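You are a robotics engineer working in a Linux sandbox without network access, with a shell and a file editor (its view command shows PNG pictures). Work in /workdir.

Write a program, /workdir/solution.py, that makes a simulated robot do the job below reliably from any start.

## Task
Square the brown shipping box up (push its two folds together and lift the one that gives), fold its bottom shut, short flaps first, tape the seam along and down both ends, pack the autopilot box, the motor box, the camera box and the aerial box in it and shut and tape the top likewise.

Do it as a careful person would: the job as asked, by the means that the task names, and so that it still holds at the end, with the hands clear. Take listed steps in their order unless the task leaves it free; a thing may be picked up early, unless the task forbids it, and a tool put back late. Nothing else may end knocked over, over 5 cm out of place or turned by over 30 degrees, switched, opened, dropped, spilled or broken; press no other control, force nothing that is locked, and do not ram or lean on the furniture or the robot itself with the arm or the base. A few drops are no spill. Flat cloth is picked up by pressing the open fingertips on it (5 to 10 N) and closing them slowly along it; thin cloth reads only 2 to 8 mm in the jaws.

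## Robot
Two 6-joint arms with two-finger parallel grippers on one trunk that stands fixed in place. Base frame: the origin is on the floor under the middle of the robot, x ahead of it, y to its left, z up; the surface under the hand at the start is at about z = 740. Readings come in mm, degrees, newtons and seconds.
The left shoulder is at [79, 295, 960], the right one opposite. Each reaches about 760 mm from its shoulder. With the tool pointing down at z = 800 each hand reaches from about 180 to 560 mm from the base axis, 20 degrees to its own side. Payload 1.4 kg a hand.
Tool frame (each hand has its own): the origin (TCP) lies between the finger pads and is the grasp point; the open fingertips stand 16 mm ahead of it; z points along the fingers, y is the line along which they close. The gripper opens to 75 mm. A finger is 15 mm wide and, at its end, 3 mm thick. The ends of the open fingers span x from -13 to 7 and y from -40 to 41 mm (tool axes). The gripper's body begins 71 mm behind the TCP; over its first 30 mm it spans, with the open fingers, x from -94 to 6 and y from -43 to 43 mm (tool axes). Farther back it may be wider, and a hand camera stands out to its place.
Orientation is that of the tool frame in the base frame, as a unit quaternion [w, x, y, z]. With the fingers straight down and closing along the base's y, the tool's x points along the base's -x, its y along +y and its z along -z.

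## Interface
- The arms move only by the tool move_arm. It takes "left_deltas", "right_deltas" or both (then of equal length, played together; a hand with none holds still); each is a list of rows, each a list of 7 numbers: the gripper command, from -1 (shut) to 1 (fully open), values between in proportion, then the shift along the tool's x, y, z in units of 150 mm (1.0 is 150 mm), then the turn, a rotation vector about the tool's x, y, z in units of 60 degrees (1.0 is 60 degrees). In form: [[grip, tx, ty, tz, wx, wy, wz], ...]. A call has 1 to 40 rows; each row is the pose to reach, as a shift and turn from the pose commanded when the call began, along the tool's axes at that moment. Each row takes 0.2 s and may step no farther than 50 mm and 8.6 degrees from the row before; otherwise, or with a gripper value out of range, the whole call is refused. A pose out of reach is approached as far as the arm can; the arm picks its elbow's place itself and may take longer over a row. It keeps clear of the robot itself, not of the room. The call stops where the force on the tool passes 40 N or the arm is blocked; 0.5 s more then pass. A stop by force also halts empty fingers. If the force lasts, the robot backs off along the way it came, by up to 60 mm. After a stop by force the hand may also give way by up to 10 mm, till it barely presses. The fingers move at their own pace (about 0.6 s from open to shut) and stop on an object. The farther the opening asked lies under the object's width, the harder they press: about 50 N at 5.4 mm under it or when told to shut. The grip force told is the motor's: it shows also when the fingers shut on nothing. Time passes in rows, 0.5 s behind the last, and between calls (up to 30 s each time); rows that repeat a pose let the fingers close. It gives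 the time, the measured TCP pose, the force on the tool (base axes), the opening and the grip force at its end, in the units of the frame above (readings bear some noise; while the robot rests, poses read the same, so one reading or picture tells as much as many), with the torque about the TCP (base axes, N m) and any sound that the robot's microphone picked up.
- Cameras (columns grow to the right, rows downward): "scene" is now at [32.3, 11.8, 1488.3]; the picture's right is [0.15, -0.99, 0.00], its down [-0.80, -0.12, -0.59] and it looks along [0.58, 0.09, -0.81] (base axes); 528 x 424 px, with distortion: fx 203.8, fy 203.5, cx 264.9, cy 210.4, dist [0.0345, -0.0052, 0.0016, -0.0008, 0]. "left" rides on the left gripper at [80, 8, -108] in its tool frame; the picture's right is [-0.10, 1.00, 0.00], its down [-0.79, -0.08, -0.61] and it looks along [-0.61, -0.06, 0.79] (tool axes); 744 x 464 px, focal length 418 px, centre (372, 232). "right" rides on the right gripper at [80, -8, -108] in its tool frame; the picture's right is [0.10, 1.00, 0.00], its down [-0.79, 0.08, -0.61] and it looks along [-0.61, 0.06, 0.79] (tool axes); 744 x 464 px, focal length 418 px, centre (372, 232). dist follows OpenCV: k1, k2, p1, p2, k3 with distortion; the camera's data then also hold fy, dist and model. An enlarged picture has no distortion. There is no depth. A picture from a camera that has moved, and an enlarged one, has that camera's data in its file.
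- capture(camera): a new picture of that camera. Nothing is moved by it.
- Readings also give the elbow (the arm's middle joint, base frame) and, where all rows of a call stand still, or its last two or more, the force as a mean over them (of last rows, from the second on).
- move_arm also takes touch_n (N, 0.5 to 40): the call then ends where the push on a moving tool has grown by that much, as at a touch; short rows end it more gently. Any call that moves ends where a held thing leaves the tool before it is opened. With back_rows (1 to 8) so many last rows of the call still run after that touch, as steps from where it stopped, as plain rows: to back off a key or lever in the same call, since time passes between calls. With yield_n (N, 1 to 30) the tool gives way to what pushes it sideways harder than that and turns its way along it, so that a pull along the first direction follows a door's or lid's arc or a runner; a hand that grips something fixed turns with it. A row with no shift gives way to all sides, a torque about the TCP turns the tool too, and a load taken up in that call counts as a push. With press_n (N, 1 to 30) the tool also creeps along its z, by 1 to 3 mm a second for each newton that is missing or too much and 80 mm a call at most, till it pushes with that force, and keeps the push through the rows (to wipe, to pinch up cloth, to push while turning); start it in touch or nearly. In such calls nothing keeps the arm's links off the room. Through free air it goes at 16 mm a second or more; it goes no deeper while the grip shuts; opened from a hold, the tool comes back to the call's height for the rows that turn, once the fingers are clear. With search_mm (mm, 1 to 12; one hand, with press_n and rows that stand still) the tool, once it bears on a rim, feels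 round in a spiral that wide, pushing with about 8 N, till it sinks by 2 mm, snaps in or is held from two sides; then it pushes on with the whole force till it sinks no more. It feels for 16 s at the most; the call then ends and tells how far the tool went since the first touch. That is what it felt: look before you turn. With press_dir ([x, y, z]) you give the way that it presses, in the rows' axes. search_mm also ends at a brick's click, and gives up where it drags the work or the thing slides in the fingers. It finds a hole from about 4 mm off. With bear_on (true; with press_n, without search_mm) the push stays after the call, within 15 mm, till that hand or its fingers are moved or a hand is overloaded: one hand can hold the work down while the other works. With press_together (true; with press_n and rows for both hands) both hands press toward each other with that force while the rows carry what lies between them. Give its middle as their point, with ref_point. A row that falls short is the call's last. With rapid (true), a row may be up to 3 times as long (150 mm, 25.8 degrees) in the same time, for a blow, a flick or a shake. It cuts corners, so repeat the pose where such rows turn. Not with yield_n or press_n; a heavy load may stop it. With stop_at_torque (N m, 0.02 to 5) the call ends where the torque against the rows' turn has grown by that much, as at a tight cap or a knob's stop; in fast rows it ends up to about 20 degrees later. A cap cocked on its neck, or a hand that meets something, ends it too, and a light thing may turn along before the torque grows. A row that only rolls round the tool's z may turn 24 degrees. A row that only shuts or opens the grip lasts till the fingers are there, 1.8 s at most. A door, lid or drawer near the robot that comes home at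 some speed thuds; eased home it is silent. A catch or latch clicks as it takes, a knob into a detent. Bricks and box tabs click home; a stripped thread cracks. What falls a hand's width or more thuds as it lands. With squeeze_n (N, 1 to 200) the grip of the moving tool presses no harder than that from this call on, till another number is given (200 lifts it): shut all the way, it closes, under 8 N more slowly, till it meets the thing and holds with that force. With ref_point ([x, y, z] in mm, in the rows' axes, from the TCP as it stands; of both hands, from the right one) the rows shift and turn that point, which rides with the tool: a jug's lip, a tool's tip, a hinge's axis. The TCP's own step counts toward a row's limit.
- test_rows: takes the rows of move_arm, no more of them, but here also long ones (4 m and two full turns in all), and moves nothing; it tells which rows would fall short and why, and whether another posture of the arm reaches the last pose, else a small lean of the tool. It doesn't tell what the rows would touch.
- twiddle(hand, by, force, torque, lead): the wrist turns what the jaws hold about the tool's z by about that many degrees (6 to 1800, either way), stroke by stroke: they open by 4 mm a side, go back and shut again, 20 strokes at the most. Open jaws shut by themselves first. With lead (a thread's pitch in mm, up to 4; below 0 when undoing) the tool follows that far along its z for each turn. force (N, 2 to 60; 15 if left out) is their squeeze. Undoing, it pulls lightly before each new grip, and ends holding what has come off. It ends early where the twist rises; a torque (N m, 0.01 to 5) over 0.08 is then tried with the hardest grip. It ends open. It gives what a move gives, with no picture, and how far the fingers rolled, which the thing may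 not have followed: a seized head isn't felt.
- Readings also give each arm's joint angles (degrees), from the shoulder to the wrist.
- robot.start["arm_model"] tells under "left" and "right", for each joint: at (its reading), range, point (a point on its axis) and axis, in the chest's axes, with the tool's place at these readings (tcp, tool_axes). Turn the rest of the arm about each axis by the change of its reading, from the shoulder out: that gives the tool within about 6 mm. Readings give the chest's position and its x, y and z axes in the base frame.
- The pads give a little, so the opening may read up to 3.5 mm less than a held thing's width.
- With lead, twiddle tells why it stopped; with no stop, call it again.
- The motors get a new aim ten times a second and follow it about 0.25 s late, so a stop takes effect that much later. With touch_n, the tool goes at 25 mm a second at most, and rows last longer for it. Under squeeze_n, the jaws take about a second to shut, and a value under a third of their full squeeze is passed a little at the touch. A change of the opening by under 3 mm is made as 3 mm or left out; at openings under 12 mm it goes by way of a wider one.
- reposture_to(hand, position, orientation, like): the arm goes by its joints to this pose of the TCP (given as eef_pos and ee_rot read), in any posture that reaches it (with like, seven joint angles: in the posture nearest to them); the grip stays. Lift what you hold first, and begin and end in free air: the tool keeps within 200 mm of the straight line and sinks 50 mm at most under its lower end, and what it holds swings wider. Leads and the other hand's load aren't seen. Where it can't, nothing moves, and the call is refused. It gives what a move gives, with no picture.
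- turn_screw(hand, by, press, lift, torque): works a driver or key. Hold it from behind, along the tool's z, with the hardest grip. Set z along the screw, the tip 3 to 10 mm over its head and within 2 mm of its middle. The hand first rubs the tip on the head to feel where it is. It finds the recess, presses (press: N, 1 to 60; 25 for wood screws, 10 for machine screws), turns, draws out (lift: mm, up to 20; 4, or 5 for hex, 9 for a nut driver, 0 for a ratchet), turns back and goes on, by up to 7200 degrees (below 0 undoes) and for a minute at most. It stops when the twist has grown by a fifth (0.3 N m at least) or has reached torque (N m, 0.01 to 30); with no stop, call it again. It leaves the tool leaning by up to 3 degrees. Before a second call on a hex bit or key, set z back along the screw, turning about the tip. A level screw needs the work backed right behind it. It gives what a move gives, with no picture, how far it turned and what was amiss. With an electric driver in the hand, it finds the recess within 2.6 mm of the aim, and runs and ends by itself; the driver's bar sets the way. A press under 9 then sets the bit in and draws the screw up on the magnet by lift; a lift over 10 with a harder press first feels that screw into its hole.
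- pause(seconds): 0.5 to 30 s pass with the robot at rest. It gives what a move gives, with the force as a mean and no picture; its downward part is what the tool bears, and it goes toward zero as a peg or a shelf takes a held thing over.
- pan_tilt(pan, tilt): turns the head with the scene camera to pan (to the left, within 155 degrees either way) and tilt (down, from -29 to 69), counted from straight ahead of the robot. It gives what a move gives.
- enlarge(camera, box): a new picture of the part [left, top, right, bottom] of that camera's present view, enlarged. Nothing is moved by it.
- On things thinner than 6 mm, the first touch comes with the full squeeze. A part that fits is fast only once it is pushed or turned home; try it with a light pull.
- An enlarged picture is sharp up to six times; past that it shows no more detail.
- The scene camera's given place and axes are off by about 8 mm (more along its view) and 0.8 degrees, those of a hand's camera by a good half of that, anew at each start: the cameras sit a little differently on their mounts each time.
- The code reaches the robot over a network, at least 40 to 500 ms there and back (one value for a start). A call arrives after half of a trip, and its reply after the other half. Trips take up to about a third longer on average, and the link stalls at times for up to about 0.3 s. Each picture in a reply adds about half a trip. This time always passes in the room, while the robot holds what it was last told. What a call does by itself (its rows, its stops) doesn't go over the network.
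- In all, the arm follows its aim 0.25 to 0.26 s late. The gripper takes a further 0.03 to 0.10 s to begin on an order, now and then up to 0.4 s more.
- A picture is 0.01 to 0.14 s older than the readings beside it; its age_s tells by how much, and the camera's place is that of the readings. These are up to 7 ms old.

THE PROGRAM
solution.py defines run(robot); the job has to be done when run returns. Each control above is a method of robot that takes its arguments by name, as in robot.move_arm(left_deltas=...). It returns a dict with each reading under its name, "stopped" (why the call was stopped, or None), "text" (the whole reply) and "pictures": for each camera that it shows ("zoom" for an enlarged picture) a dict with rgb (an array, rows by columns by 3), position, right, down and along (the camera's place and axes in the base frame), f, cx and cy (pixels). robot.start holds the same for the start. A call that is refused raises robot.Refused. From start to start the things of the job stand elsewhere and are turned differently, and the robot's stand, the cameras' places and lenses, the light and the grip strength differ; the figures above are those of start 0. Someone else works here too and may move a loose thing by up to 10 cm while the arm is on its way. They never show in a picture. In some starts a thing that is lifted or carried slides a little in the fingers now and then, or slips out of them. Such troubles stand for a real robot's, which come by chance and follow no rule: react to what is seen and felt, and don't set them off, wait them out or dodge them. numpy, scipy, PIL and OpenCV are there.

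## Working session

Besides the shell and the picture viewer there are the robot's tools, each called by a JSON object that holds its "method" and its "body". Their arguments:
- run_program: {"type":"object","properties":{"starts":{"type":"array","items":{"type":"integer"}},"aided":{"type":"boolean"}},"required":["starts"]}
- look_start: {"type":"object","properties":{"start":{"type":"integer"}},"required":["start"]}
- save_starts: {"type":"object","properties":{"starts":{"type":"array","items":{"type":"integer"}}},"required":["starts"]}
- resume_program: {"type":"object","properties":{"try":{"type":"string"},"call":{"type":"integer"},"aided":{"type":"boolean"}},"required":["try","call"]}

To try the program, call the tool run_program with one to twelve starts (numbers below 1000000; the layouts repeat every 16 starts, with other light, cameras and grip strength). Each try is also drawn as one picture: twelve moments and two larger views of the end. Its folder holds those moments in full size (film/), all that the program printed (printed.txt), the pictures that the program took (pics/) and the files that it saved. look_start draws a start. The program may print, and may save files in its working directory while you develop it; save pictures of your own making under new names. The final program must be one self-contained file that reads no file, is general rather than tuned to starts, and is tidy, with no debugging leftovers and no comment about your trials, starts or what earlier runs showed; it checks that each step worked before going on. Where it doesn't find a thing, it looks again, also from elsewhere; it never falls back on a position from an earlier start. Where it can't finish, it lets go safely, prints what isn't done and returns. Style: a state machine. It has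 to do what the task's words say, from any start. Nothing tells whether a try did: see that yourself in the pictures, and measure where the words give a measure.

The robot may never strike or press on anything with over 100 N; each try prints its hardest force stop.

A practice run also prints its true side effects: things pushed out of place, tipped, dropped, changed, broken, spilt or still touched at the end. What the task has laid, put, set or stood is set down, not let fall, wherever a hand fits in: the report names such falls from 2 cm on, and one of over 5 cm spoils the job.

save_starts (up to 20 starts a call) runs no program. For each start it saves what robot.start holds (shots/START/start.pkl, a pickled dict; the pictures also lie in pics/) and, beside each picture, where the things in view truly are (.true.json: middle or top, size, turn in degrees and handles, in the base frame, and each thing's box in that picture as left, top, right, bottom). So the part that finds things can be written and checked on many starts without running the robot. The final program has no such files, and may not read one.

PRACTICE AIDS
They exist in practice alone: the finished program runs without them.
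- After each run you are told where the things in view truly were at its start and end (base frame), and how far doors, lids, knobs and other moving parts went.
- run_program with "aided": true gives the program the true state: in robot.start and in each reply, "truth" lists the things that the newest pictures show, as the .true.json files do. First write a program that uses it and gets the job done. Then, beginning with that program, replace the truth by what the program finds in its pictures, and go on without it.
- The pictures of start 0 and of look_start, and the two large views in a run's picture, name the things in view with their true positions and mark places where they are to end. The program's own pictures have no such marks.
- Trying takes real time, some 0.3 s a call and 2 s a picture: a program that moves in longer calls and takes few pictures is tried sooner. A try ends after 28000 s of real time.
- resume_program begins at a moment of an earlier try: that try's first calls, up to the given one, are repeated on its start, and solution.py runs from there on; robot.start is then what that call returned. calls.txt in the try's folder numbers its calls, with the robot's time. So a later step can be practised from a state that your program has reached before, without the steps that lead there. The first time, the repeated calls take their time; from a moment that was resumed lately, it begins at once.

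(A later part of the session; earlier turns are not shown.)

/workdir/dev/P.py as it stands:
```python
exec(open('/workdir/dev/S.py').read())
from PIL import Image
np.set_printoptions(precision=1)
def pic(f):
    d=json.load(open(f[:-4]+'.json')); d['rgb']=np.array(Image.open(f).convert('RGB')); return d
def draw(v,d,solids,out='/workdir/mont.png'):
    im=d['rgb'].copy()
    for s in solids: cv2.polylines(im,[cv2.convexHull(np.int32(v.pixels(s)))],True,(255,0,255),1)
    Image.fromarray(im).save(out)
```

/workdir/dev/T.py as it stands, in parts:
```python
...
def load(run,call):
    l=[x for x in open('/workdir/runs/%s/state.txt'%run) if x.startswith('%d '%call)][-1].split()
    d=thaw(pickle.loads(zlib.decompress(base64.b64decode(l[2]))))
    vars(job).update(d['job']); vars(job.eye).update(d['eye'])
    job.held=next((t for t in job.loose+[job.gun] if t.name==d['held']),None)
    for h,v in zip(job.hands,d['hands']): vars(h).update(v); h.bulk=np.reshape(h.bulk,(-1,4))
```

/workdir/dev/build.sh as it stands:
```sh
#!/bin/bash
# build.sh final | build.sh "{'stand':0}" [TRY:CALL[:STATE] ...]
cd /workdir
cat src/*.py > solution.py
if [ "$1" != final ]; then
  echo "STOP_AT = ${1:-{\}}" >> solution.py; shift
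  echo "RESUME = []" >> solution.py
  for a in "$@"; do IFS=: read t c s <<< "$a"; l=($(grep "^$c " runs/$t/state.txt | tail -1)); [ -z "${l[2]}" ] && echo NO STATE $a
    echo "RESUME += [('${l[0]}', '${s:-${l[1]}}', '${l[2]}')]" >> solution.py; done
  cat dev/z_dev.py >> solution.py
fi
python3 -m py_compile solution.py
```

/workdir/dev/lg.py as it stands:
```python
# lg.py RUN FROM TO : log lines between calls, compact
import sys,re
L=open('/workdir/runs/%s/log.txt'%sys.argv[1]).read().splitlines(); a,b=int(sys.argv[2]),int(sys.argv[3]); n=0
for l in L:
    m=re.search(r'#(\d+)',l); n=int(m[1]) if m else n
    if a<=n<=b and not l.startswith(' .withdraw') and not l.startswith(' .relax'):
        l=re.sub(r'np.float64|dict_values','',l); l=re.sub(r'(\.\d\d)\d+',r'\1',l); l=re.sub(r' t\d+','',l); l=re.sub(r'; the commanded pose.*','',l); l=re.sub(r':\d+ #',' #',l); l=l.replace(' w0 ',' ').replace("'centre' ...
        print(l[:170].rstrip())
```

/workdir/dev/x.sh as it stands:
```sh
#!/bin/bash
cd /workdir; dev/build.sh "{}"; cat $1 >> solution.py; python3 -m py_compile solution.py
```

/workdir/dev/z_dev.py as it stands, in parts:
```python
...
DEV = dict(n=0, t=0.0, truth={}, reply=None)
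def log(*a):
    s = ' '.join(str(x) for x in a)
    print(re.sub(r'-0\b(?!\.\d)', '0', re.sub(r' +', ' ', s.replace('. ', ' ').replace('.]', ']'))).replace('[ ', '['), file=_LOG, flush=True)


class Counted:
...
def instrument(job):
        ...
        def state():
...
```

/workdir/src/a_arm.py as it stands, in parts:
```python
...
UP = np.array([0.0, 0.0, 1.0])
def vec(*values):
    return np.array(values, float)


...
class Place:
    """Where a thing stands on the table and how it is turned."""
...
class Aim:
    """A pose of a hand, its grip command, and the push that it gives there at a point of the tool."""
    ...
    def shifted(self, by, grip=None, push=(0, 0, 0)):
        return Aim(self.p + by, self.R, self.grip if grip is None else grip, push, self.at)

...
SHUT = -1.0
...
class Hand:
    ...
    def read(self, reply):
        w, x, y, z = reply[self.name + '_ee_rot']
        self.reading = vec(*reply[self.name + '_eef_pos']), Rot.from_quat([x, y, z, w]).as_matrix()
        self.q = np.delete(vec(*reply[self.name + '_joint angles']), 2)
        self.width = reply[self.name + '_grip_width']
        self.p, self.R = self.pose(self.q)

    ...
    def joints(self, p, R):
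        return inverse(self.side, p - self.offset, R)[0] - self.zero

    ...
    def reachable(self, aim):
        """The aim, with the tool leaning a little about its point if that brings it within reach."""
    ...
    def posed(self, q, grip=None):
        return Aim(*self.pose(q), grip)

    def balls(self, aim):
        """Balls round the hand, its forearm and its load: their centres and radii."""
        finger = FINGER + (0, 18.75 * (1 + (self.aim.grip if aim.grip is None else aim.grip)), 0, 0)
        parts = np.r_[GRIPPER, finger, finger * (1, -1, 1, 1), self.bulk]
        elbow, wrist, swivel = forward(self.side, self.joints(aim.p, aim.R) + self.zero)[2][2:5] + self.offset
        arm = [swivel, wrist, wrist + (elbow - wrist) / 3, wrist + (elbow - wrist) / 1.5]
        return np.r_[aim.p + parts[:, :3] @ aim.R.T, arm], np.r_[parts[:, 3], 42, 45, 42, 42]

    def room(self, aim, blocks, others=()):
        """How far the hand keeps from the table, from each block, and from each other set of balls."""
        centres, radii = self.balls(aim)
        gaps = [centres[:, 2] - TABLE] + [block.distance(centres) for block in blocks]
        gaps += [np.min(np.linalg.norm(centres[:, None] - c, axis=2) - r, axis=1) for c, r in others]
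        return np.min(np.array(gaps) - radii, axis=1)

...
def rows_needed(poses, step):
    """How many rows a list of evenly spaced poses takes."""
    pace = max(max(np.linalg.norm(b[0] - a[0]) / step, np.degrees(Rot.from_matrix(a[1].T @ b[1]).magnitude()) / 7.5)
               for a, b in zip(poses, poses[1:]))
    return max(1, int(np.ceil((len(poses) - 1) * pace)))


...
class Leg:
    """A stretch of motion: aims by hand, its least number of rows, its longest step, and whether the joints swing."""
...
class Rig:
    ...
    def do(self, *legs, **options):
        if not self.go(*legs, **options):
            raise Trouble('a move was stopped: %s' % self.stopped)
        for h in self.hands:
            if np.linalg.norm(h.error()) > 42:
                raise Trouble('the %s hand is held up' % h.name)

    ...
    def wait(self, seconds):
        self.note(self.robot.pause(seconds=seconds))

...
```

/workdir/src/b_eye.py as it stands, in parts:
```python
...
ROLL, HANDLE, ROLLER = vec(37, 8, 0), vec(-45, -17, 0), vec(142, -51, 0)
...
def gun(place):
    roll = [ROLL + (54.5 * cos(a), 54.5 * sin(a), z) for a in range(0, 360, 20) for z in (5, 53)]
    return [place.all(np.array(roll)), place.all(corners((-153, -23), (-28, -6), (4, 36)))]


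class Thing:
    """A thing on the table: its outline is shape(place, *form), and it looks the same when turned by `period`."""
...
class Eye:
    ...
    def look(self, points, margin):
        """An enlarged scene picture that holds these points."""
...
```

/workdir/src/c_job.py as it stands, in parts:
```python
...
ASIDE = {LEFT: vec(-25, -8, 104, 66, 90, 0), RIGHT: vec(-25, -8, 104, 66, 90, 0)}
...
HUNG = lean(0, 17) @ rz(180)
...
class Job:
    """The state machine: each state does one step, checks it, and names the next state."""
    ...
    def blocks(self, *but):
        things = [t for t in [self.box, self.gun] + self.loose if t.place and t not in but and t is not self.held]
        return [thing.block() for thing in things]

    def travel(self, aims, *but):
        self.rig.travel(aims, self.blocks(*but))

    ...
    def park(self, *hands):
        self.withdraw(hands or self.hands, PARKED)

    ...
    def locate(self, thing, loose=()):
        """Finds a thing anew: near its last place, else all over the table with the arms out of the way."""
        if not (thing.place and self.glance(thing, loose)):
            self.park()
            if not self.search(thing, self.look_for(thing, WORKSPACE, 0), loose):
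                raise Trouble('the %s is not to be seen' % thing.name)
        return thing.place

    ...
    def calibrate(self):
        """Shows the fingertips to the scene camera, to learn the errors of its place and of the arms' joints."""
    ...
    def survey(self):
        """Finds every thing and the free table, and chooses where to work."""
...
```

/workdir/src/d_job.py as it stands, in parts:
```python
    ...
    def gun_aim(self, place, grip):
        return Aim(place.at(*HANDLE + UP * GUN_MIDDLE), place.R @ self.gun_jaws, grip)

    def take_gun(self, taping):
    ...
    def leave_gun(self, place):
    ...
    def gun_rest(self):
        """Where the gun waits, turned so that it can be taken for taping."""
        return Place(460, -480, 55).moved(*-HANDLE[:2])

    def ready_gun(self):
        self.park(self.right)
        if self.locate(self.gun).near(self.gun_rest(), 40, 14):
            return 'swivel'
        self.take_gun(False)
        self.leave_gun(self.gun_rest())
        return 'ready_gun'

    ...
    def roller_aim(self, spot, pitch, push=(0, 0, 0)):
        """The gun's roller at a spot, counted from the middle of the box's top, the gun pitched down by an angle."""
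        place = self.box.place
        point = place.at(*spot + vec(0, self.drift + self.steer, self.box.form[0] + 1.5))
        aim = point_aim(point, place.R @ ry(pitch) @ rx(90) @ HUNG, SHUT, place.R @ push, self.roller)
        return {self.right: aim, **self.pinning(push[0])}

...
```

View /workdir/runs/081_start19/film.png

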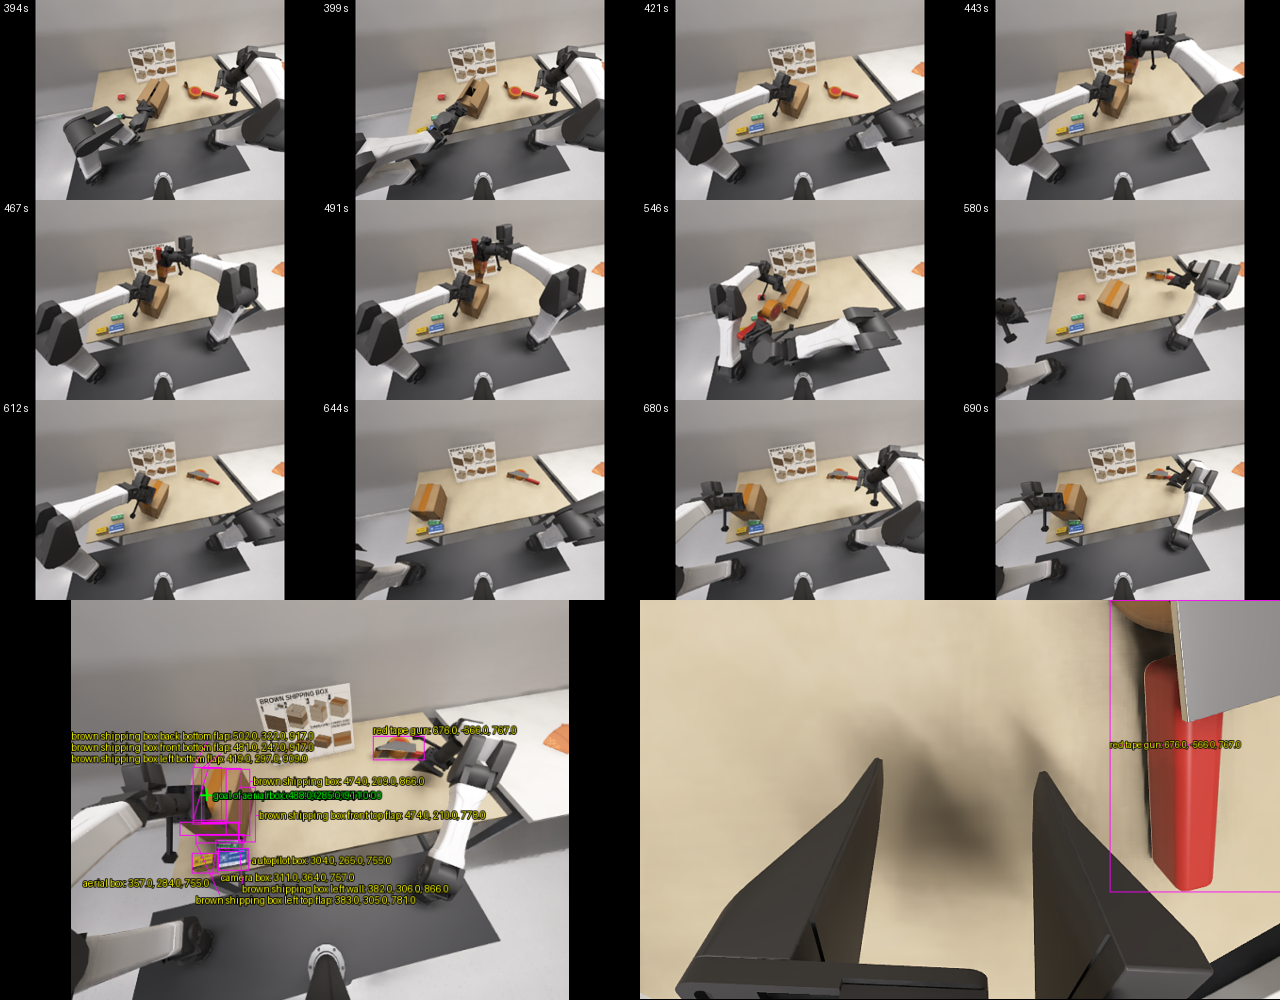

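```bash
cd /workdir; ls runs/081_start19 runs/081_start19/film; grep -n "^35[2-5]\|^ *35[2-5]" runs/081_start19/calls.txt | cut -c1-300; tail -5 runs/081_start19/calls.txt | cut -c1-200; cat dev/T.py; grep -n "left the tool" runs/07[0-9]*/log.txt | cut -c1-220; grep -B3 -A1 "leave_gun" runs/07[678]_start19/log.txt | cut -c1-200 | head -40; grep "gun in tool" runs/081*/log.txt
```

```text
runs/081_start19:
calls.txt
film
film.png
log.txt
pics
printed.txt
solution.py
state.txt

runs/081_start19/film:
00_394s.png
01_399s.png
02_421s.png
03_443s.png
04_467s.png
05_491s.png
06_546s.png
07_580s.png
08_612s.png
09_644s.png
10_680s.png
11_690s.png
352:352 569.6 s move_arm
353:353 571.0 s move_arm
354:354 580.2 s move_arm
355:355 581.2 s move_arm
421 680.0 s move_arm
422 680.2 s enlarge
423 683.1 s move_arm
424 683.4 s enlarge
425 689.5 s move_arm
exec(open('/workdir/dev/P.py').read())
import base64,zlib
_s=open('/workdir/dev/z_dev.py').read()
exec(_s[_s.index('def thaw'):_s.index('def dump')])
def load(run,call):
    l=[x for x in open('/workdir/runs/%s/state.txt'%run) if x.startswith('%d '%call)][-1].split()
    d=thaw(pickle.loads(zlib.decompress(base64.b64decode(l[2]))))
    vars(job).update(d['job']); vars(job.eye).update(d['eye'])
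    job.held=next((t for t in job.loose+[job.gun] if t.name==d['held']),None)
    for h,v in zip(job.hands,d['hands']): vars(h).update(v); h.bulk=np.reshape(h.bulk,(-1,4))
runs/076_start19/log.txt:68: .leave_gun:1571 #355 t582 R[484 -482 856] e[0 0 0] r0 F[-2 3 0] w0 !thud STOP stopped in row 40 (right hand): the held thing left the tool; the commanded pose is now the measured one
runs/076_start19/log.txt:69:!! Trouble a move was stopped: stopped in row 40 (right hand): the held thing left the tool; the commanded pose is now the measured one [('tape_end', 1733), ('leave_gun', 1571), ('travel', 866
runs/076_start19/log.txt- .tape_end:1729 #352 t568 L[455 4 952] e[1 -3 3] r2 F[4 0 1] w0 
runs/076_start19/log.txt- .withdraw:874 #353 t572 L[309 412 998] e[2 -1 1] r0 F[1 0 0] w0 
runs/076_start19/log.txt- .tape_end:1731 #354 t573 R[339 59 968] e[1 5 5] r1 F[0 4 -4] w22 
runs/076_start19/log.txt: .leave_gun:1571 #355 t582 R[484 -482 856] e[0 0 0] r0 F[-2 3 0] w0 !thud STOP stopped in row 40 (right hand): the held thing left the tool; the commanded pose is now the meas
runs/076_start19/log.txt:!! Trouble a move was stopped: stopped in row 40 (right hand): the held thing left the tool; the commanded pose is now the measured one [('tape_end', 1733), ('leave_gun', 1571
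runs/076_start19/log.txt-== end #355 t582
--
runs/077_start19/log.txt- .tape_end:1736 #359 t568 R[333 51 962] e[-1 2 -2] r1 F[0 -2 -7] w22 
runs/077_start19/log.txt- snap #360 cut back_b=90 front_b=90 leftW=88 left_b=96 right_b=92 {'centre': [431.0, -120.0, 866.0], 'yaw': -30.0, 'tilt': 90}
runs/077_start19/log.txt- gun in tool: centre [48 5 -2] handle [-45 -12 0] w 21.8 Fg None
runs/077_start19/log.txt: .leave_gun:1571 #363 t579 R[462 -478 798] e[0 -1 5] r1 F[-2 2 -3] w22 
runs/077_start19/log.txt- snap #364 down front_b=90 front_t=5 leftW=88 right_b=92 {'centre': [431.0, -120.0, 866.0], 'yaw': -30.0, 'tilt': 90}
runs/077_start19/log.txt- gun in tool: centre [49 16 -1] handle [-46 2 -1] w 21.8 Fg None
runs/077_start19/log.txt: .leave_gun:1574 #367 t583 R[470 -476 764] e[8 1 11] r2 F[-4 1 0] w22 
runs/077_start19/log.txt: .leave_gun:1577 #368 t585 R[453 -487 818] e[-1 2 -4] r1 F[-2 2 -1] w60 
runs/077_start19/log.txt- .withdraw:874 #369 t589 R[305 -418 1002] e[-1 1 -1] r0 F[2 -1 2] w60 
--
runs/078_start19/log.txt- .tape_end:1730 #349 t564 L[452 4 944] e[-3 -4 -5] r2 F[-6 1 -1] w0 
runs/078_start19/log.txt- .withdraw:874 #350 t568 L[307 412 997] e[-1 -1 0] r0 F[3 1 2] w0 
runs/078_start19/log.txt- .tape_end:1732 #351 t569 R[342 57 964] e[1 0 1] r1 F[0 -3 -7] w22 
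runs/078_start19/log.txt: .leave_gun:1572 #353 t579 R[465 -475 799] e[3 3 6] r1 F[1 -1 -2] w22 
runs/078_start19/log.txt: .leave_gun:1574 #355 t582 R[465 -479 759] e[3 -2 6] r1 F[0 0 -3] w22 
runs/078_start19/log.txt: .leave_gun:1577 #356 t584 R[453 -492 817] e[-1 -3 -4] r1 F[3 -2 -1] w60 
runs/078_start19/log.txt- .withdraw:874 #357 t588 R[307 -418 1003] e[1 1 1] r0 F[2 -1 0] w60 
 gun in tool: centre [47 8 5] handle [-47 -8 0] w 21.8 Fg None
```

```bash
cd /workdir; cat > /tmp/t2.py <<'E'
exec(open('/workdir/dev/T.py').read())
import sys
for run in ('081_start19','078_start19'):
    call=[l.split()[0] for l in open('/workdir/runs/%s/state.txt'%run) if l.split()[1]=='tape_end'][0]
    load(run,int(call)); L,R=job.hands
    R.aim=job.roller_aim((-152,0,45),50)[R]; L.aim=L.posed(ASIDE[1],-1)
    aim=job.gun_aim(job.gun_rest(),SHUT).shifted(UP*40)
    route=[R.aim]+R.route(R.reachable(aim),job.blocks(),[L.balls(L.aim)])
    print(run,[np.round(R.joints(a.p,a.R)) for a in route])
    k=0
    for a,b in zip(route,route[1:]):
        if np.linalg.norm(a.p-b.p)<.5: continue
        way=R.way(a,b,True); n=rows_needed([way(s) for s in np.linspace(0,1,9)],40)
        for s in np.arange(1,n+1)/n:
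            k+=1; p,Rm=way(s)
            G=Rm@job.gun_jaws.T
            if k%3==1 or k>37: print(k,np.round(p),'gx',np.round(G[:,0]*10),'gz',np.round(G[:,2]*10),'roller',np.round(p+G@(ROLLER-HANDLE)),'room',np.round(R.room(Aim(p,Rm),job.blocks())))
E
python3 /tmp/t2.py
```

```text
081_start19 [array([ 76.,   2., 103.,   3., 122., -36.]), array([ 76.,  -8., 103.,   3., 122., -36.]), array([-33.,   8.,  83.,  53.,  79.,  89.]), array([-33.,  46.,  83.,  53.,  79.,  89.])]
1 [ 266.  112. 1160.] gx [ 5. -4. -8.] gz [-6. -8.  0.] roller [335.  54. 993.] room [233.  68. 255. 320. 332. 261.]
4 [ 280.   79. 1202.] gx [ 4. -3. -8.] gz [-7. -7. -1.] roller [ 342.   41. 1027.] room [267.  94. 290. 343. 363. 295.]
7 [ 339.   46. 1182.] gx [ 2. -3. -9.] gz [-8. -6. -0.] roller [363.  21. 995.] room [235.  58. 279. 321. 361. 281.]
10 [ 391.    2. 1163.] gx [  0.  -2. -10.] gz [-9. -5.  1.] roller [379.   1. 973.] room [213.  36. 278. 310. 367. 279.]
13 [ 434.  -51. 1146.] gx [ -2.   0. -10.] gz [-9. -3.  1.] roller [394. -18. 963.] room [203.  26. 288. 309. 380. 286.]
16 [ 468. -111. 1131.] gx [-3.  2. -9.] gz [-10.  -2.   2.] roller [413. -35. 966.] room [206.  29. 307. 314. 400. 301.]
19 [ 490. -176. 1120.] gx [-3.  5. -8.] gz [-9. -0.  3.] roller [439. -57. 981.] room [221.  44. 339. 329. 431. 328.]
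22 [ 503. -245. 1111.] gx [-2.  7. -7.] gz [-9.  1.  5.] roller [ 474.  -88. 1007.] room [247.  70. 388. 359. 479. 372.]
25 [ 504. -315. 1106.] gx [-1.  9. -5.] gz [-8.  3.  6.] roller [ 515. -137. 1041.] room [260.  97. 458. 411. 548. 438.]
28 [ 494. -387. 1103.] gx [ 2.  9. -3.] gz [-7.  3.  7.] roller [ 555. -209. 1078.] room [274. 147. 547. 489. 637. 525.]
31 [ 473. -459. 1101.] gx [ 5.  9. -0.] gz [-6.  3.  8.] roller [ 586. -306. 1114.] room [291. 218. 638. 588. 739. 628.]
34 [ 478. -492. 1029.] gx [6. 8. 0.] gz [-4.  3.  9.] roller [ 609. -355. 1048.] room [228. 215. 645. 598. 750. 634.]
37 [ 480. -493.  917.] gx [6. 8. 0.] gz [-2.  1. 10.] roller [ 614. -359.  927.] room [122. 194. 615. 559. 725. 603.]
38 [ 476. -490.  881.] gx [6. 8. 0.] gz [-1.  1. 10.] roller [ 611. -357.  887.] room [ 87. 190. 605. 548. 716. 593.]
39 [ 469. -486.  844.] gx [6. 8. 0.] gz [-1.  0. 10.] roller [ 604. -352.  848.] room [ 53. 184. 594. 538. 706. 583.]
40 [ 460. -480.  809.] gx [6. 8. 0.] gz [-0.  0. 10.] roller [ 595. -346.  809.] room [ 19. 176. 583. 528. 696. 572.]
078_start19 [array([ 76.,   2., 102.,   4., 122., -36.]), array([ 76.,  -8., 102.,   4., 122., -36.]), array([-33.,   8.,  83.,  53.,  79.,  89.]), array([-33.,  46.,  83.,  53.,  79.,  89.])]
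1 [ 266.  114. 1161.] gx [ 5. -4. -8.] gz [-6. -8.  0.] roller [336.  56. 994.] room [234.  69. 255. 319. 331. 261.]
4 [ 281.   80. 1204.] gx [ 4. -3. -8.] gz [-7. -7. -1.] roller [ 342.   43. 1028.] room [268.  96. 291. 343. 363. 295.]
7 [ 340.   47. 1183.] gx [ 2. -3. -9.] gz [-8. -6. -0.] roller [364.  22. 996.] room [236.  59. 279. 320. 361. 281.]
10 [ 392.    3. 1164.] gx [  0.  -2. -10.] gz [-9. -5.  1.] roller [380.   2. 974.] room [214.  37. 279. 310. 367. 279.]
13 [ 436.  -50. 1147.] gx [ -2.   0. -10.] gz [-9. -3.  1.] roller [395. -17. 964.] room [204.  27. 288. 308. 380. 286.]
16 [ 469. -111. 1132.] gx [-3.  2. -9.] gz [-10.  -2.   2.] roller [414. -35. 967.] room [207.  30. 307. 314. 400. 301.]
19 [ 491. -176. 1120.] gx [-3.  5. -8.] gz [-9. -0.  3.] roller [440. -57. 982.] room [222.  45. 339. 329. 432. 328.]
22 [ 503. -245. 1112.] gx [-2.  7. -7.] gz [-9.  1.  5.] roller [ 474.  -88. 1007.] room [247.  70. 389. 359. 479. 373.]
25 [ 505. -315. 1106.] gx [-1.  9. -5.] gz [-8.  3.  6.] roller [ 515. -137. 1041.] room [260.  98. 459. 411. 548. 438.]
28 [ 495. -387. 1103.] gx [ 2.  9. -3.] gz [-7.  3.  7.] roller [ 556. -209. 1078.] room [274. 147. 548. 489. 638. 526.]
31 [ 473. -459. 1101.] gx [ 5.  9. -0.] gz [-6.  3.  8.] roller [ 586. -306. 1114.] room [291. 218. 639. 588. 739. 628.]
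34 [ 478. -492. 1029.] gx [6. 8. 0.] gz [-4.  3.  9.] roller [ 609. -355. 1048.] room [228. 215. 645. 598. 750. 634.]
37 [ 480. -493.  917.] gx [6. 8. 0.] gz [-2.  1. 10.] roller [ 614. -359.  927.] room [122. 194. 615. 559. 725. 603.]
38 [ 476. -490.  881.] gx [6. 8. 0.] gz [-1.  1. 10.] roller [ 611. -357.  887.] room [ 87. 190. 605. 548. 716. 593.]
39 [ 469. -486.  844.] gx [6. 8. 0.] gz [-1.  0. 10.] roller [ 604. -352.  848.] room [ 53. 184. 594. 538. 706. 583.]
40 [ 460. -480.  809.] gx [6. 8. 0.] gz [-0.  0. 10.] roller [ 595. -346.  809.] room [ 19. 176. 583. 528. 696. 572.]
```

View /workdir/runs/081_start19/film/07_580s.png

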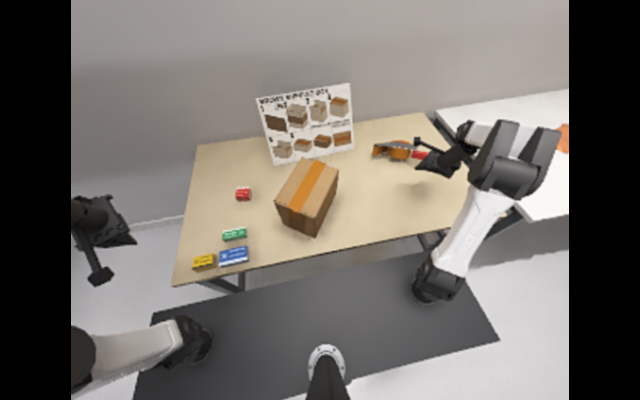

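```bash
cd /workdir; python3 dev/lg.py 081_start19 335 354 | cut -c1-150; echo; python3 dev/lg.py 076_start19 345 355 | cut -c1-150; echo; python3 dev/lg.py 078_start19 342 353| cut -c1-150; grep -n "left the tool" runs/*/log.txt runs/*/printed.txt | grep -v "076\|081" | cut -c1-200 | head
```

```text
 roll #337 s-3 e [-1 4 3] d14+0 y0 F [-5 2 -2] tape_end
 roll #338 s-4 e [1 3 4] d14+0 y-1 F [-7 2 -4] !rip tape_end
 roll #339 s-6 e [3 3 6] d14+0 y0 F [-11 3 -5] tape_end
 roll #342 s3 e [-1 8 12] d14-3 y2 F [-9 0 0] !rip
 roll #346 s23 e [-1 9 12] d14-7 y2 F [-10 1 -4] !rip
 snap #347 near back_b=90 front_b=90 leftW=88 left_b=96 right_b=93 {[410, -106, 866.0], 'yaw': -35, 'tilt': 90}
 gun in tool: centre [47 8 5] handle [-47 -8 0] w 21.8 Fg None
 .tape_end #348 L[452 5 918] e[-2 -2 -1] r1 F[-1 -1 11] R[370 38 884] e[4 7 4] r1 F[-3 1 -6] w22 !rip
 .tape_end #349 L[452 5 918] e[-2 -2 -1] r1 F[-2 0 11] R[369 39 885] e[3 8 5] r1 F[-5 1 -7] w22 !snap
 .tape_end #350 L[454 5 919] e[-1 -2 0] r1 F[2 0 14] R[340 51 882] e[0 1 -3] r0 F[0 -4 -5] w22
 .tape_end #351 L[453 5 953] e[-2 -3 4] r1 F[-7 0 -1]
 .tape_end #353 R[341 57 968] e[4 5 4] r1 F[0 -2 -6] w22
 .leave_gun #354 R[485 -483 857] e[0 0 0] r0 F[2 -1 0] !thud STOP stopped in row 40 (right hand): the held thing left the tool
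!! Trouble a move was stopped: stopped in row 40 (right hand): the held thing left the tool
== let_go #354

 roll #347 s22 e [-1 7 13] d14-4 y2 F [-9 -1 -3] !rip
 snap #348 near back_b=90 front_b=90 leftW=88 left_b=96 right_b=92 {[410, -107, 866.0], 'yaw': -34, 'tilt': 90}
 .tape_end #349 L[452 5 918] e[-2 -2 -1] r1 F[-2 0 12] R[369 38 886] e[2 5 6] r1 F[-2 3 -5] w22 !rip
 .tape_end #350 L[452 5 918] e[-2 -2 0] r1 F[-1 0 11] R[367 38 886] e[1 5 6] r1 F[-5 2 -7] w22 !snap
 .tape_end #351 L[453 4 918] e[-1 -3 0] r1 F[-3 1 11] R[340 52 885] e[-1 0 0] r1 F[0 -3 -4] w22
 .tape_end #352 L[455 4 952] e[1 -3 3] r2 F[4 0 1]
 .tape_end #354 R[339 59 968] e[1 5 5] r1 F[0 4 -4] w22
 .leave_gun #355 R[484 -482 856] e[0 0 0] r0 F[-2 3 0] !thud STOP stopped in row 40 (right hand): the held thing left the tool
!! Trouble a move was stopped: stopped in row 40 (right hand): the held thing left the tool
== end #355

 roll #344 s23 e [1 2 7] d14-1 y1 F [-10 4 -4] !rip
 snap #345 near back_b=90 front_b=90 leftW=88 left_b=96 right_b=93 {[410, -106, 866.0], 'yaw': -35, 'tilt': 90}
 gun in tool: centre [48 7 5] handle [-46 -9 0] w 21.8 Fg None
 .tape_end #346 L[452 4 918] e[-3 -3 0] r1 F[0 0 12] R[370 40 881] e[0 4 2] r1 F[-3 6 -6] w22
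 .tape_end #347 L[452 4 918] e[-3 -3 0] r1 F[0 0 12] R[369 41 882] e[0 4 3] r1 F[-5 2 -7] w22 !snap
 .tape_end #348 L[452 4 918] e[-3 -4 0] r1 F[-2 2 12] R[340 53 880] e[-4 -1 -5] r1 F[1 -2 -3] w22
 .tape_end #349 L[452 4 944] e[-3 -4 -5] r2 F[-6 1 -1]
 .tape_end #351 R[342 57 964] e[1 0 1] r1 F[0 -3 -7] w22
 .leave_gun #353 R[465 -475 799] e[3 3 6] r1 F[1 -1 -2] w22
runs/055_start9/log.txt:81: .pick:929 #79 t117 L[475 -30 810] e[0 0 0] F[-6 4 0] w23 STOP stopped in row 3 (left hand): the held thing left the tool; the commanded pose is now the measured one
runs/055_start9/log.txt:82:!! Trouble a move was stopped: stopped in row 3 (left hand): the held thing left the tool; the commanded pose is now the measured one [('clear', 951), ('<genexpr>', 951), ('
runs/067_start2/log.txt:258: .withdraw:793 #270 t448 L[243 472 987] e[0 0 0] r0 F[2 1 0] w0 R[204 -505 986] e[0 0 0] r0 F[2 -2 2] w0 !thud, thud STOP stopped in row 5 (left hand): the held thing left 
runs/067_start2/log.txt:259:!! Trouble a move was stopped: stopped in row 5 (left hand): the held thing left the tool; the commanded pose is now the measured one [('swivel', 1355), ('find_box', 857), 
runs/055_start9/printed.txt:1:clear: a move was stopped: stopped in row 3 (left hand): the held thing left the tool; the commanded pose is now the measured one
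runs/067_start2/printed.txt:6:swivel: a move was stopped: stopped in row 5 (left hand): the held thing left the tool; the commanded pose is now the measured one
```

```bash
cd /workdir; cat > dev/x9.py <<'E'

def run(robot):
    job = Job(Counted(robot)); instrument(job); R = job.right
    job.calibrate(); job.survey()
    while job.ready_gun() == 'ready_gun': pass
    job.box = Thing('shipping box', 'brown', carton, (177, 90, 90, 90), 180); job.box.place = Place(455, -43, -35)
    def gsnap():
        job.eye.look(R.p, 200)
        g = DEV['truth'].get('red tape gun')
        if g:
            c, k = (vec(*g['centre']) - R.p) @ R.R, (vec(*g['handles'][0]) - R.p) @ R.R
            log('   gun in tool: centre', np.round(c @ HUNG.T), 'handle', np.round(k @ HUNG.T), 'w', R.width, 'tilt', g.get('tilt'))
    job.roller = (ROLLER - HANDLE) @ HUNG
    for i in range(5):
        job.take_gun(True); gsnap(); log('grip', DEV['reply'].get('right_grasp_force'), [l for l in DEV['reply']['text'].splitlines() if 'force' in l][:0])
        for j in range(2):
            job.travel(job.roller_aim((-152, 0, 45), 50)); gsnap()
            job.travel({R: job.gun_aim(job.gun_rest(), SHUT).shifted(UP * 40)}); log('grip', DEV['reply'].get('right_grasp_force')); gsnap()
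        job.leave_gun(job.gun_rest())
E
dev/x.sh dev/x9.py
```

```text
(no output)
```

{"method": "run_program", "body": {"starts": [19], "aided": true}}

```text
start 19: the program crashed; ended at 90 s after 69 calls; force stops 0; side effects: none; picture: runs/082_start19/film.png
truly, at the start (base frame, mm): brown shipping box middle [433.0, -65.0, 742.0], turned -90.0 degrees; autopilot box middle [334.0, 151.0, 755.0], turned 113.0 degrees; brown shipping box inside top [389.0, -65.0, 818.0], turned -90.0 degrees; motor box middle [576.0, 229.0, 760.0], turned 79.0 degrees; camera box middle [478.0, 144.0, 757.0], turned 5.0 degrees; aerial box middle [615.0, 132.0, 755.0], turned -86.0 degrees; brown shipping box left bottom flap middle [348.0, -29.0, 748.0], turned to 0.0 degrees (shut 90.0, open 0.0); brown shipping box front bottom flap middle [344.0, -65.0, 742.0], turned to 0.0 degrees (shut 90.0, open 0.0); brown shipping box left wall middle [433.0, -29.0, 748.0], turned to 2.0 degrees (shut 90.0, open 0.0); brown shipping box back bottom flap middle [344.0, -215.0, 751.0], turned to 0.0 degrees (shut 90.0, open 0.0); brown shipping box left top flap middle [518.0, -29.0, 748.0], turned to 0.0 degrees (shut 90.0, open 0.0); brown shipping box back wall middle [433.0, -214.0, 751.0], turned to 178.0 degrees (shut 90.0, open 0.0); brown shipping box front top flap middle [522.0, -65.0, 742.0], turned to 0.0 degrees (shut 90.0, open 0.0); brown shipping box back top flap middle [522.0, -214.0, 751.0], turned to 0.0 degrees (shut 90.0, open 0.0)
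truly, at the end (base frame, mm): brown shipping box middle [433.0, -65.0, 742.0], turned -90.0 degrees; autopilot box middle [334.0, 151.0, 755.0], turned 113.0 degrees; brown shipping box inside top [389.0, -65.0, 818.0], turned -90.0 degrees; motor box middle [576.0, 229.0, 760.0], turned 79.0 degrees; camera box middle [478.0, 144.0, 757.0], turned 5.0 degrees; aerial box middle [615.0, 132.0, 755.0], turned -86.0 degrees; red tape gun middle [557.0, -569.0, 769.0], turned 78.0 degrees; brown shipping box back top flap middle [522.0, -214.0, 751.0], turned to 0.0 degrees (shut 90.0, open 0.0); brown shipping box back wall middle [433.0, -214.0, 751.0], turned to 178.0 degrees (shut 90.0, open 0.0); brown shipping box back bottom flap middle [344.0, -215.0, 751.0], turned to 0.0 degrees (shut 90.0, open 0.0)
truly, parts that move: brown shipping box left bottom flap turns from 90 (shut) to 0 (open) degrees: 0 at the start, 0 to 0 on the way, 0 at the end; brown shipping box front bottom flap turns from 90 (shut) to 0 (open) degrees: 0 at the start, 0 to 0 on the way, 0 at the end; brown shipping box left wall turns from 90 (shut) to 0 (open) degrees: 2 at the start, 2 to 2 on the way, 2 at the end; brown shipping box back bottom flap turns from 90 (shut) to 0 (open) degrees: 0 at the start, 0 to 0 on the way, 0 at the end; brown shipping box left top flap turns from 90 (shut) to 0 (open) degrees: 0 at the start, 0 to 0 on the way, 0 at the end; brown shipping box back wall turns from 90 (shut) to 0 (open) degrees: 178 at the start, 178 to 178 on the way, 178 at the end; brown shipping box front top flap turns from 90 (shut) to 0 (open) degrees: 0 at the start, 0 to 0 on the way, 0 at the end; brown shipping box back top flap turns from 90 (shut) to 0 (open) degrees: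 0 at the start, 0 to 0 on the way, 0 at the end
Traceback (most recent call last):
  File "solution.py", line 2074, in run
    job.travel(job.roller_aim((-152, 0, 45), 50)); gsnap()
    ~~~~~~~~~~^^^^^^^^^^^^^^^^^^^^^^^^^^^^^^^^^^^
  File "solution.py", line 869, in travel
    self.rig.travel(aims, self.blocks(*but))
    ~~~~~~~~~~~~~~~^^^^^^^^^^^^^^^^^^^^^^^^^
  File "solution.py", line 409, in travel
    self.do(*legs or [{h: aims[h] for h in group}])
    ~~~~~~~^^^^^^^^^^^^^^^^^^^^^^^^^^^^^^^^^^^^^^^^
  File "solution.py", line 395, in do
    raise Trouble('a move was stopped: %s' % self.stopped)
<run_path>.Trouble: a move was stopped: stopped in row 5 (right hand): the held thing left the tool; the commanded pose is now the measured one
```

```bash
cd /workdir; grep "gun in\|grip\|STOP\|!!" runs/082_start19/log.txt | cut -c1-200
```

```text
 gun in tool: centre [45 16 5] handle [-49 2 -3] w 21.8 tilt 1
grip None []
 .run:2074 #69 t89 R[504 -497 993] e[0 0 0] r0 F[-1 0 0] w0 STOP stopped in row 5 (right hand): the held thing left the tool; the commanded pose is now the measured one
```

```bash
cd /workdir; cat > dev/x9.py <<'E'

def run(robot):
    job = Job(Counted(robot)); instrument(job); R = job.right; rig = job.rig
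    job.calibrate(); job.park(); job.locate(job.gun); job.gun_home = job.gun.place
    def gsnap(tag):
        F = DEV['reply'].get('right_grasp_force'); T = DEV['reply'].get('right_torque')
        rig.robot.capture(camera='right')
        g = DEV['truth'].get('red tape gun')
        if g:
            c, k = (vec(*g['centre']) - R.p) @ R.R, (vec(*g['handles'][0]) - R.p) @ R.R
            log('   gun #%d' % DEV['n'], tag, np.round(c @ HUNG.T), np.round(k @ HUNG.T), 'w', R.width, 'tilt', g.get('tilt'), 'Fg', F, T)
    while job.ready_gun() == 'ready_gun': pass
    try:
        job.take_gun(True); gsnap('40')
        a = R.aim
        for z in (50, 100, 150):
            rig.do(Leg({R: a.shifted(UP * z)}, step=15)); gsnap(z)
        rig.wait(10); gsnap('wait')
        for step in (15, 25, 40, 40, 40):
            rig.do(Leg({R: a}, step=step)); gsnap('down %d' % step)
            rig.do(Leg({R: a.shifted(UP * 170)}, step=step)); gsnap('up %d' % step)
    except Trouble as e:
        log('!!', e); gsnap('lost')
E
dev/x.sh dev/x9.py
```

```text
(no output)
```

{"method": "run_program", "body": {"starts": [19,5], "aided": true}}

```text
start 19: the program ran to its end; ended at 123 s after 86 calls; force stops 0; side effects: spares gun is still touched; picture: runs/083_start19/film.png
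truly, at the start (base frame, mm): brown shipping box middle [433.0, -65.0, 742.0], turned -90.0 degrees; autopilot box middle [334.0, 151.0, 755.0], turned 113.0 degrees; brown shipping box inside top [389.0, -65.0, 818.0], turned -90.0 degrees; motor box middle [576.0, 229.0, 760.0], turned 79.0 degrees; camera box middle [478.0, 144.0, 757.0], turned 5.0 degrees; aerial box middle [615.0, 132.0, 755.0], turned -86.0 degrees; brown shipping box left bottom flap middle [348.0, -29.0, 748.0], turned to 0.0 degrees (shut 90.0, open 0.0); brown shipping box front bottom flap middle [344.0, -65.0, 742.0], turned to 0.0 degrees (shut 90.0, open 0.0); brown shipping box left wall middle [433.0, -29.0, 748.0], turned to 2.0 degrees (shut 90.0, open 0.0); brown shipping box back bottom flap middle [344.0, -215.0, 751.0], turned to 0.0 degrees (shut 90.0, open 0.0); brown shipping box left top flap middle [518.0, -29.0, 748.0], turned to 0.0 degrees (shut 90.0, open 0.0); brown shipping box back wall middle [433.0, -214.0, 751.0], turned to 178.0 degrees (shut 90.0, open 0.0); brown shipping box front top flap middle [522.0, -65.0, 742.0], turned to 0.0 degrees (shut 90.0, open 0.0); brown shipping box back top flap middle [522.0, -214.0, 751.0], turned to 0.0 degrees (shut 90.0, open 0.0)
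truly, at the end (base frame, mm): brown shipping box middle [433.0, -65.0, 742.0], turned -90.0 degrees; autopilot box middle [334.0, 151.0, 755.0], turned 113.0 degrees; brown shipping box inside top [389.0, -65.0, 818.0], turned -90.0 degrees; motor box middle [576.0, 229.0, 760.0], turned 79.0 degrees; camera box middle [478.0, 144.0, 757.0], turned 5.0 degrees; aerial box middle [615.0, 132.0, 755.0], turned -86.0 degrees; red tape gun middle [476.0, -436.0, 975.0], turned 55.0 degrees; brown shipping box back wall middle [433.0, -214.0, 751.0], turned to 178.0 degrees (shut 90.0, open 0.0); brown shipping box back top flap middle [522.0, -214.0, 751.0], turned to 0.0 degrees (shut 90.0, open 0.0); brown shipping box back bottom flap middle [344.0, -215.0, 751.0], turned to 0.0 degrees (shut 90.0, open 0.0)
truly, parts that move: brown shipping box left bottom flap turns from 90 (shut) to 0 (open) degrees: 0 at the start, 0 to 0 on the way, 0 at the end; brown shipping box front bottom flap turns from 90 (shut) to 0 (open) degrees: 0 at the start, 0 to 0 on the way, 0 at the end; brown shipping box left wall turns from 90 (shut) to 0 (open) degrees: 2 at the start, 2 to 2 on the way, 2 at the end; brown shipping box back bottom flap turns from 90 (shut) to 0 (open) degrees: 0 at the start, 0 to 0 on the way, 0 at the end; brown shipping box left top flap turns from 90 (shut) to 0 (open) degrees: 0 at the start, 0 to 0 on the way, 0 at the end; brown shipping box back wall turns from 90 (shut) to 0 (open) degrees: 178 at the start, 178 to 178 on the way, 178 at the end; brown shipping box front top flap turns from 90 (shut) to 0 (open) degrees: 0 at the start, 0 to 0 on the way, 0 at the end; brown shipping box back top flap turns from 90 (shut) to 0 (open) degrees: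 0 at the start, 0 to 0 on the way, 0 at the end

start 5: the program ran to its end; ended at 102 s after 88 calls; force stops 0; side effects: spares gun is still touched; picture: runs/083_start5/film.png
truly, at the start (base frame, mm): brown shipping box middle [365.0, -161.0, 742.0], turned -78.0 degrees; autopilot box middle [351.0, 182.0, 755.0], turned -93.0 degrees; brown shipping box inside top [321.0, -170.0, 818.0], turned -78.0 degrees; motor box middle [647.0, 125.0, 760.0], turned 15.0 degrees; camera box middle [528.0, 95.0, 757.0], turned -65.0 degrees; aerial box middle [477.0, 302.0, 755.0], turned -38.0 degrees; brown shipping box left bottom flap middle [274.0, -144.0, 748.0], turned to 0.0 degrees (shut 90.0, open 0.0); brown shipping box left wall middle [357.0, -126.0, 748.0], turned to 2.0 degrees (shut 90.0, open 0.0); brown shipping box front bottom flap middle [278.0, -179.0, 742.0], turned to 0.0 degrees (shut 90.0, open 0.0); brown shipping box left top flap middle [441.0, -109.0, 748.0], turned to 0.0 degrees (shut 90.0, open 0.0); brown shipping box front top flap middle [452.0, -142.0, 742.0], turned to 0.0 degrees (shut 90.0, open 0.0); brown shipping box back bottom flap middle [309.0, -326.0, 751.0], turned to 0.0 degrees (shut 90.0, open 0.0); brown shipping box back wall middle [396.0, -307.0, 751.0], turned to 178.0 degrees (shut 90.0, open 0.0); brown shipping box back top flap middle [483.0, -289.0, 751.0], turned to 0.0 degrees (shut 90.0, open 0.0)
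truly, at the end (base frame, mm): autopilot box middle [351.0, 182.0, 755.0], turned -93.0 degrees; brown shipping box inside top [321.0, -170.0, 818.0], turned -78.0 degrees; motor box middle [647.0, 125.0, 760.0], turned 15.0 degrees; camera box middle [528.0, 95.0, 757.0], turned -65.0 degrees; aerial box middle [477.0, 302.0, 755.0], turned -38.0 degrees; red tape gun middle [476.0, -438.0, 985.0], turned 55.0 degrees; brown shipping box back wall middle [396.0, -307.0, 751.0], turned to 178.0 degrees (shut 90.0, open 0.0); brown shipping box back top flap middle [483.0, -289.0, 751.0], turned to 0.4 degrees (shut 90.0, open 0.0); brown shipping box back bottom flap middle [309.0, -326.0, 751.0], turned to 0.0 degrees (shut 90.0, open 0.0); brown shipping box front top flap middle [452.0, -142.0, 742.0], turned to 0.0 degrees (shut 90.0, open 0.0); leaflet middle [767.0, -231.0, 873.0], turned -103.0 degrees; brown shipping box front bottom flap middle [278.0, -179.0, 742.0], turned to 0.0 degrees (shut 90.0, open 0.0); brown shipping box left wall middle [357.0, -126.0, 748.0], turned to 2.0 degrees (shut 90.0, open 0.0); brown shipping box left top flap middle [441.0, -109.0, 748.0], turned to 0.0 degrees (shut 90.0, open 0.0)
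truly, parts that move: brown shipping box left bottom flap turns from 90 (shut) to 0 (open) degrees: 0 at the start, 0 to 0 on the way, 0 at the end; brown shipping box left wall turns from 90 (shut) to 0 (open) degrees: 2 at the start, 2 to 2 on the way, 2 at the end; brown shipping box front bottom flap turns from 90 (shut) to 0 (open) degrees: 0 at the start, 0 to 0 on the way, 0 at the end; brown shipping box left top flap turns from 90 (shut) to 0 (open) degrees: 0 at the start, 0 to 0 on the way, 0 at the end; brown shipping box front top flap turns from 90 (shut) to 0 (open) degrees: 0 at the start, 0 to 0 on the way, 0 at the end; brown shipping box back bottom flap turns from 90 (shut) to 0 (open) degrees: 0 at the start, 0 to 0 on the way, 0 at the end; brown shipping box back wall turns from 90 (shut) to 0 (open) degrees: 178 at the start, 178 to 178 on the way, 178 at the end; brown shipping box back top flap turns from 90 (shut) to 0 (open) degrees: 0 at the start, 0 to 0.4 on the way, 0.4 at the end
```

```bash
cd /workdir; for s in 19 5; do grep -h "gun #\|STOP\|!!" runs/083_start$s/log.txt | cut -c1-200; done
```

```text
== ready_gun #31 t38
== ready_gun #46 t64
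 gun #58 40 [47 16 3] [-47 1 -4] w 21.8 tilt 0 Fg 53.9 [-0.33, 0.1, 0.02]
 gun #60 50 [47 16 3] [-47 1 -4] w 21.8 tilt 0 Fg 54.0 [-0.33, 0.16, 0.0]
 gun #62 100 [46 16 3] [-48 1 -4] w 21.8 tilt 0 Fg 54.5 [-0.3, 0.1, -0.02]
 gun #64 150 [46 16 4] [-48 1 -3] w 21.8 tilt 0 Fg 54.1 [-0.33, 0.11, 0.01]
 gun #66 wait [46 16 4] [-48 1 -4] w 21.8 tilt 0 Fg 54.2 [-0.34, 0.15, -0.02]
 gun #68 down 15 [46 16 4] [-47 1 -4] w 21.8 tilt 1 Fg 53.9 [-0.29, 0.2, 0.05]
 gun #70 up 15 [46 17 4] [-48 2 -4] w 21.8 tilt 2 Fg 54.0 [-0.31, 0.11, -0.01]
 gun #72 down 25 [47 16 2] [-47 1 -1] w 21.8 tilt 3 Fg 53.8 [-0.26, 0.15, 0.0]
 gun #74 up 25 [45 16 0] [-49 1 -3] w 21.8 tilt 3 Fg 53.6 [-0.32, 0.04, 0.08]
 gun #76 down 40 [47 17 0] [-47 3 -2] w 21.8 tilt 2 Fg 53.9 [-0.27, 0.13, 0.03]
 gun #78 up 40 [46 16 1] [-49 1 -1] w 21.8 tilt 3 Fg 54.4 [-0.35, 0.12, 0.03]
 gun #80 down 40 [47 16 1] [-47 1 -1] w 21.8 tilt 3 Fg 54.2 [-0.29, 0.16, 0.0]
 gun #82 up 40 [46 16 1] [-48 2 -2] w 21.8 tilt 3 Fg 53.4 [-0.33, 0.13, 0.04]
 gun #84 down 40 [47 16 1] [-47 1 0] w 21.8 tilt 3 Fg 53.4 [-0.25, 0.16, 0.03]
 gun #86 up 40 [47 17 1] [-48 2 -2] w 21.8 tilt 3 Fg 54.1 [-0.33, 0.12, 0.01]
== ready_gun #31 t31
== ready_gun #50 t56
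 gun #60 40 [43 20 6] [-50 2 -9] w 21.9 tilt 5 Fg 56.2 [-0.34, 0.06, -0.02]
 gun #62 50 [43 20 5] [-50 2 -9] w 21.9 tilt 5 Fg 55.8 [-0.34, 0.11, 0.01]
 gun #64 100 [42 20 6] [-50 2 -9] w 21.9 tilt 5 Fg 56.1 [-0.31, 0.07, 0.03]
 gun #66 150 [43 20 7] [-49 2 -8] w 21.9 tilt 5 Fg 56.4 [-0.34, 0.07, 0.0]
 gun #68 wait [42 20 7] [-50 2 -8] w 21.9 tilt 5 Fg 56.7 [-0.31, 0.1, 0.0]
 gun #70 down 15 [43 21 8] [-49 3 -8] w 21.9 tilt 5 Fg 55.7 [-0.3, 0.16, 0.03]
 gun #72 up 15 [43 20 7] [-49 2 -7] w 21.9 tilt 5 Fg 55.7 [-0.31, 0.07, -0.02]
 gun #74 down 25 [43 20 7] [-49 2 -8] w 21.9 tilt 5 Fg 56.4 [-0.31, 0.1, 0.03]
 gun #76 up 25 [43 20 7] [-49 2 -8] w 21.9 tilt 5 Fg 56.3 [-0.31, 0.06, 0.0]
 gun #78 down 40 [43 19 8] [-49 2 -7] w 21.9 tilt 5 Fg 55.9 [-0.29, 0.12, 0.0]
 gun #80 up 40 [42 20 8] [-50 2 -7] w 21.9 tilt 5 Fg 56.0 [-0.36, 0.05, -0.03]
 gun #82 down 40 [44 21 8] [-49 2 -7] w 21.9 tilt 5 Fg 55.7 [-0.3, 0.15, 0.01]
 gun #84 up 40 [44 21 7] [-49 2 -8] w 21.9 tilt 5 Fg 56.6 [-0.29, 0.08, 0.01]
 gun #86 down 40 [43 21 8] [-49 3 -7] w 21.9 tilt 5 Fg 55.4 [-0.22, 0.12, 0.01]
 gun #88 up 40 [43 21 7] [-49 2 -7] w 21.9 tilt 5 Fg 55.6 [-0.28, 0.08, 0.0]
```

```bash
cd /workdir; python3 - <<'E'
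s=open('dev/x9.py').read()
s=s[:s.index("    try:")]+'''    try:
        job.take_gun(True); gsnap('40')
        a = R.aim; q = R.joints(a.p, a.R)
        for k in range(12):
            rig.do(Leg({R: R.posed(q - (0, 38, 0, 0, 0, 0))}, swing=True)); gsnap('up')
            rig.do(Leg({R: a}, swing=True)); gsnap('down')
    except Trouble as e:
        log('!!', e); gsnap('lost')
'''
open('dev/x9.py','w').write(s)
E
dev/x.sh dev/x9.py
```

```text
(no output)
```

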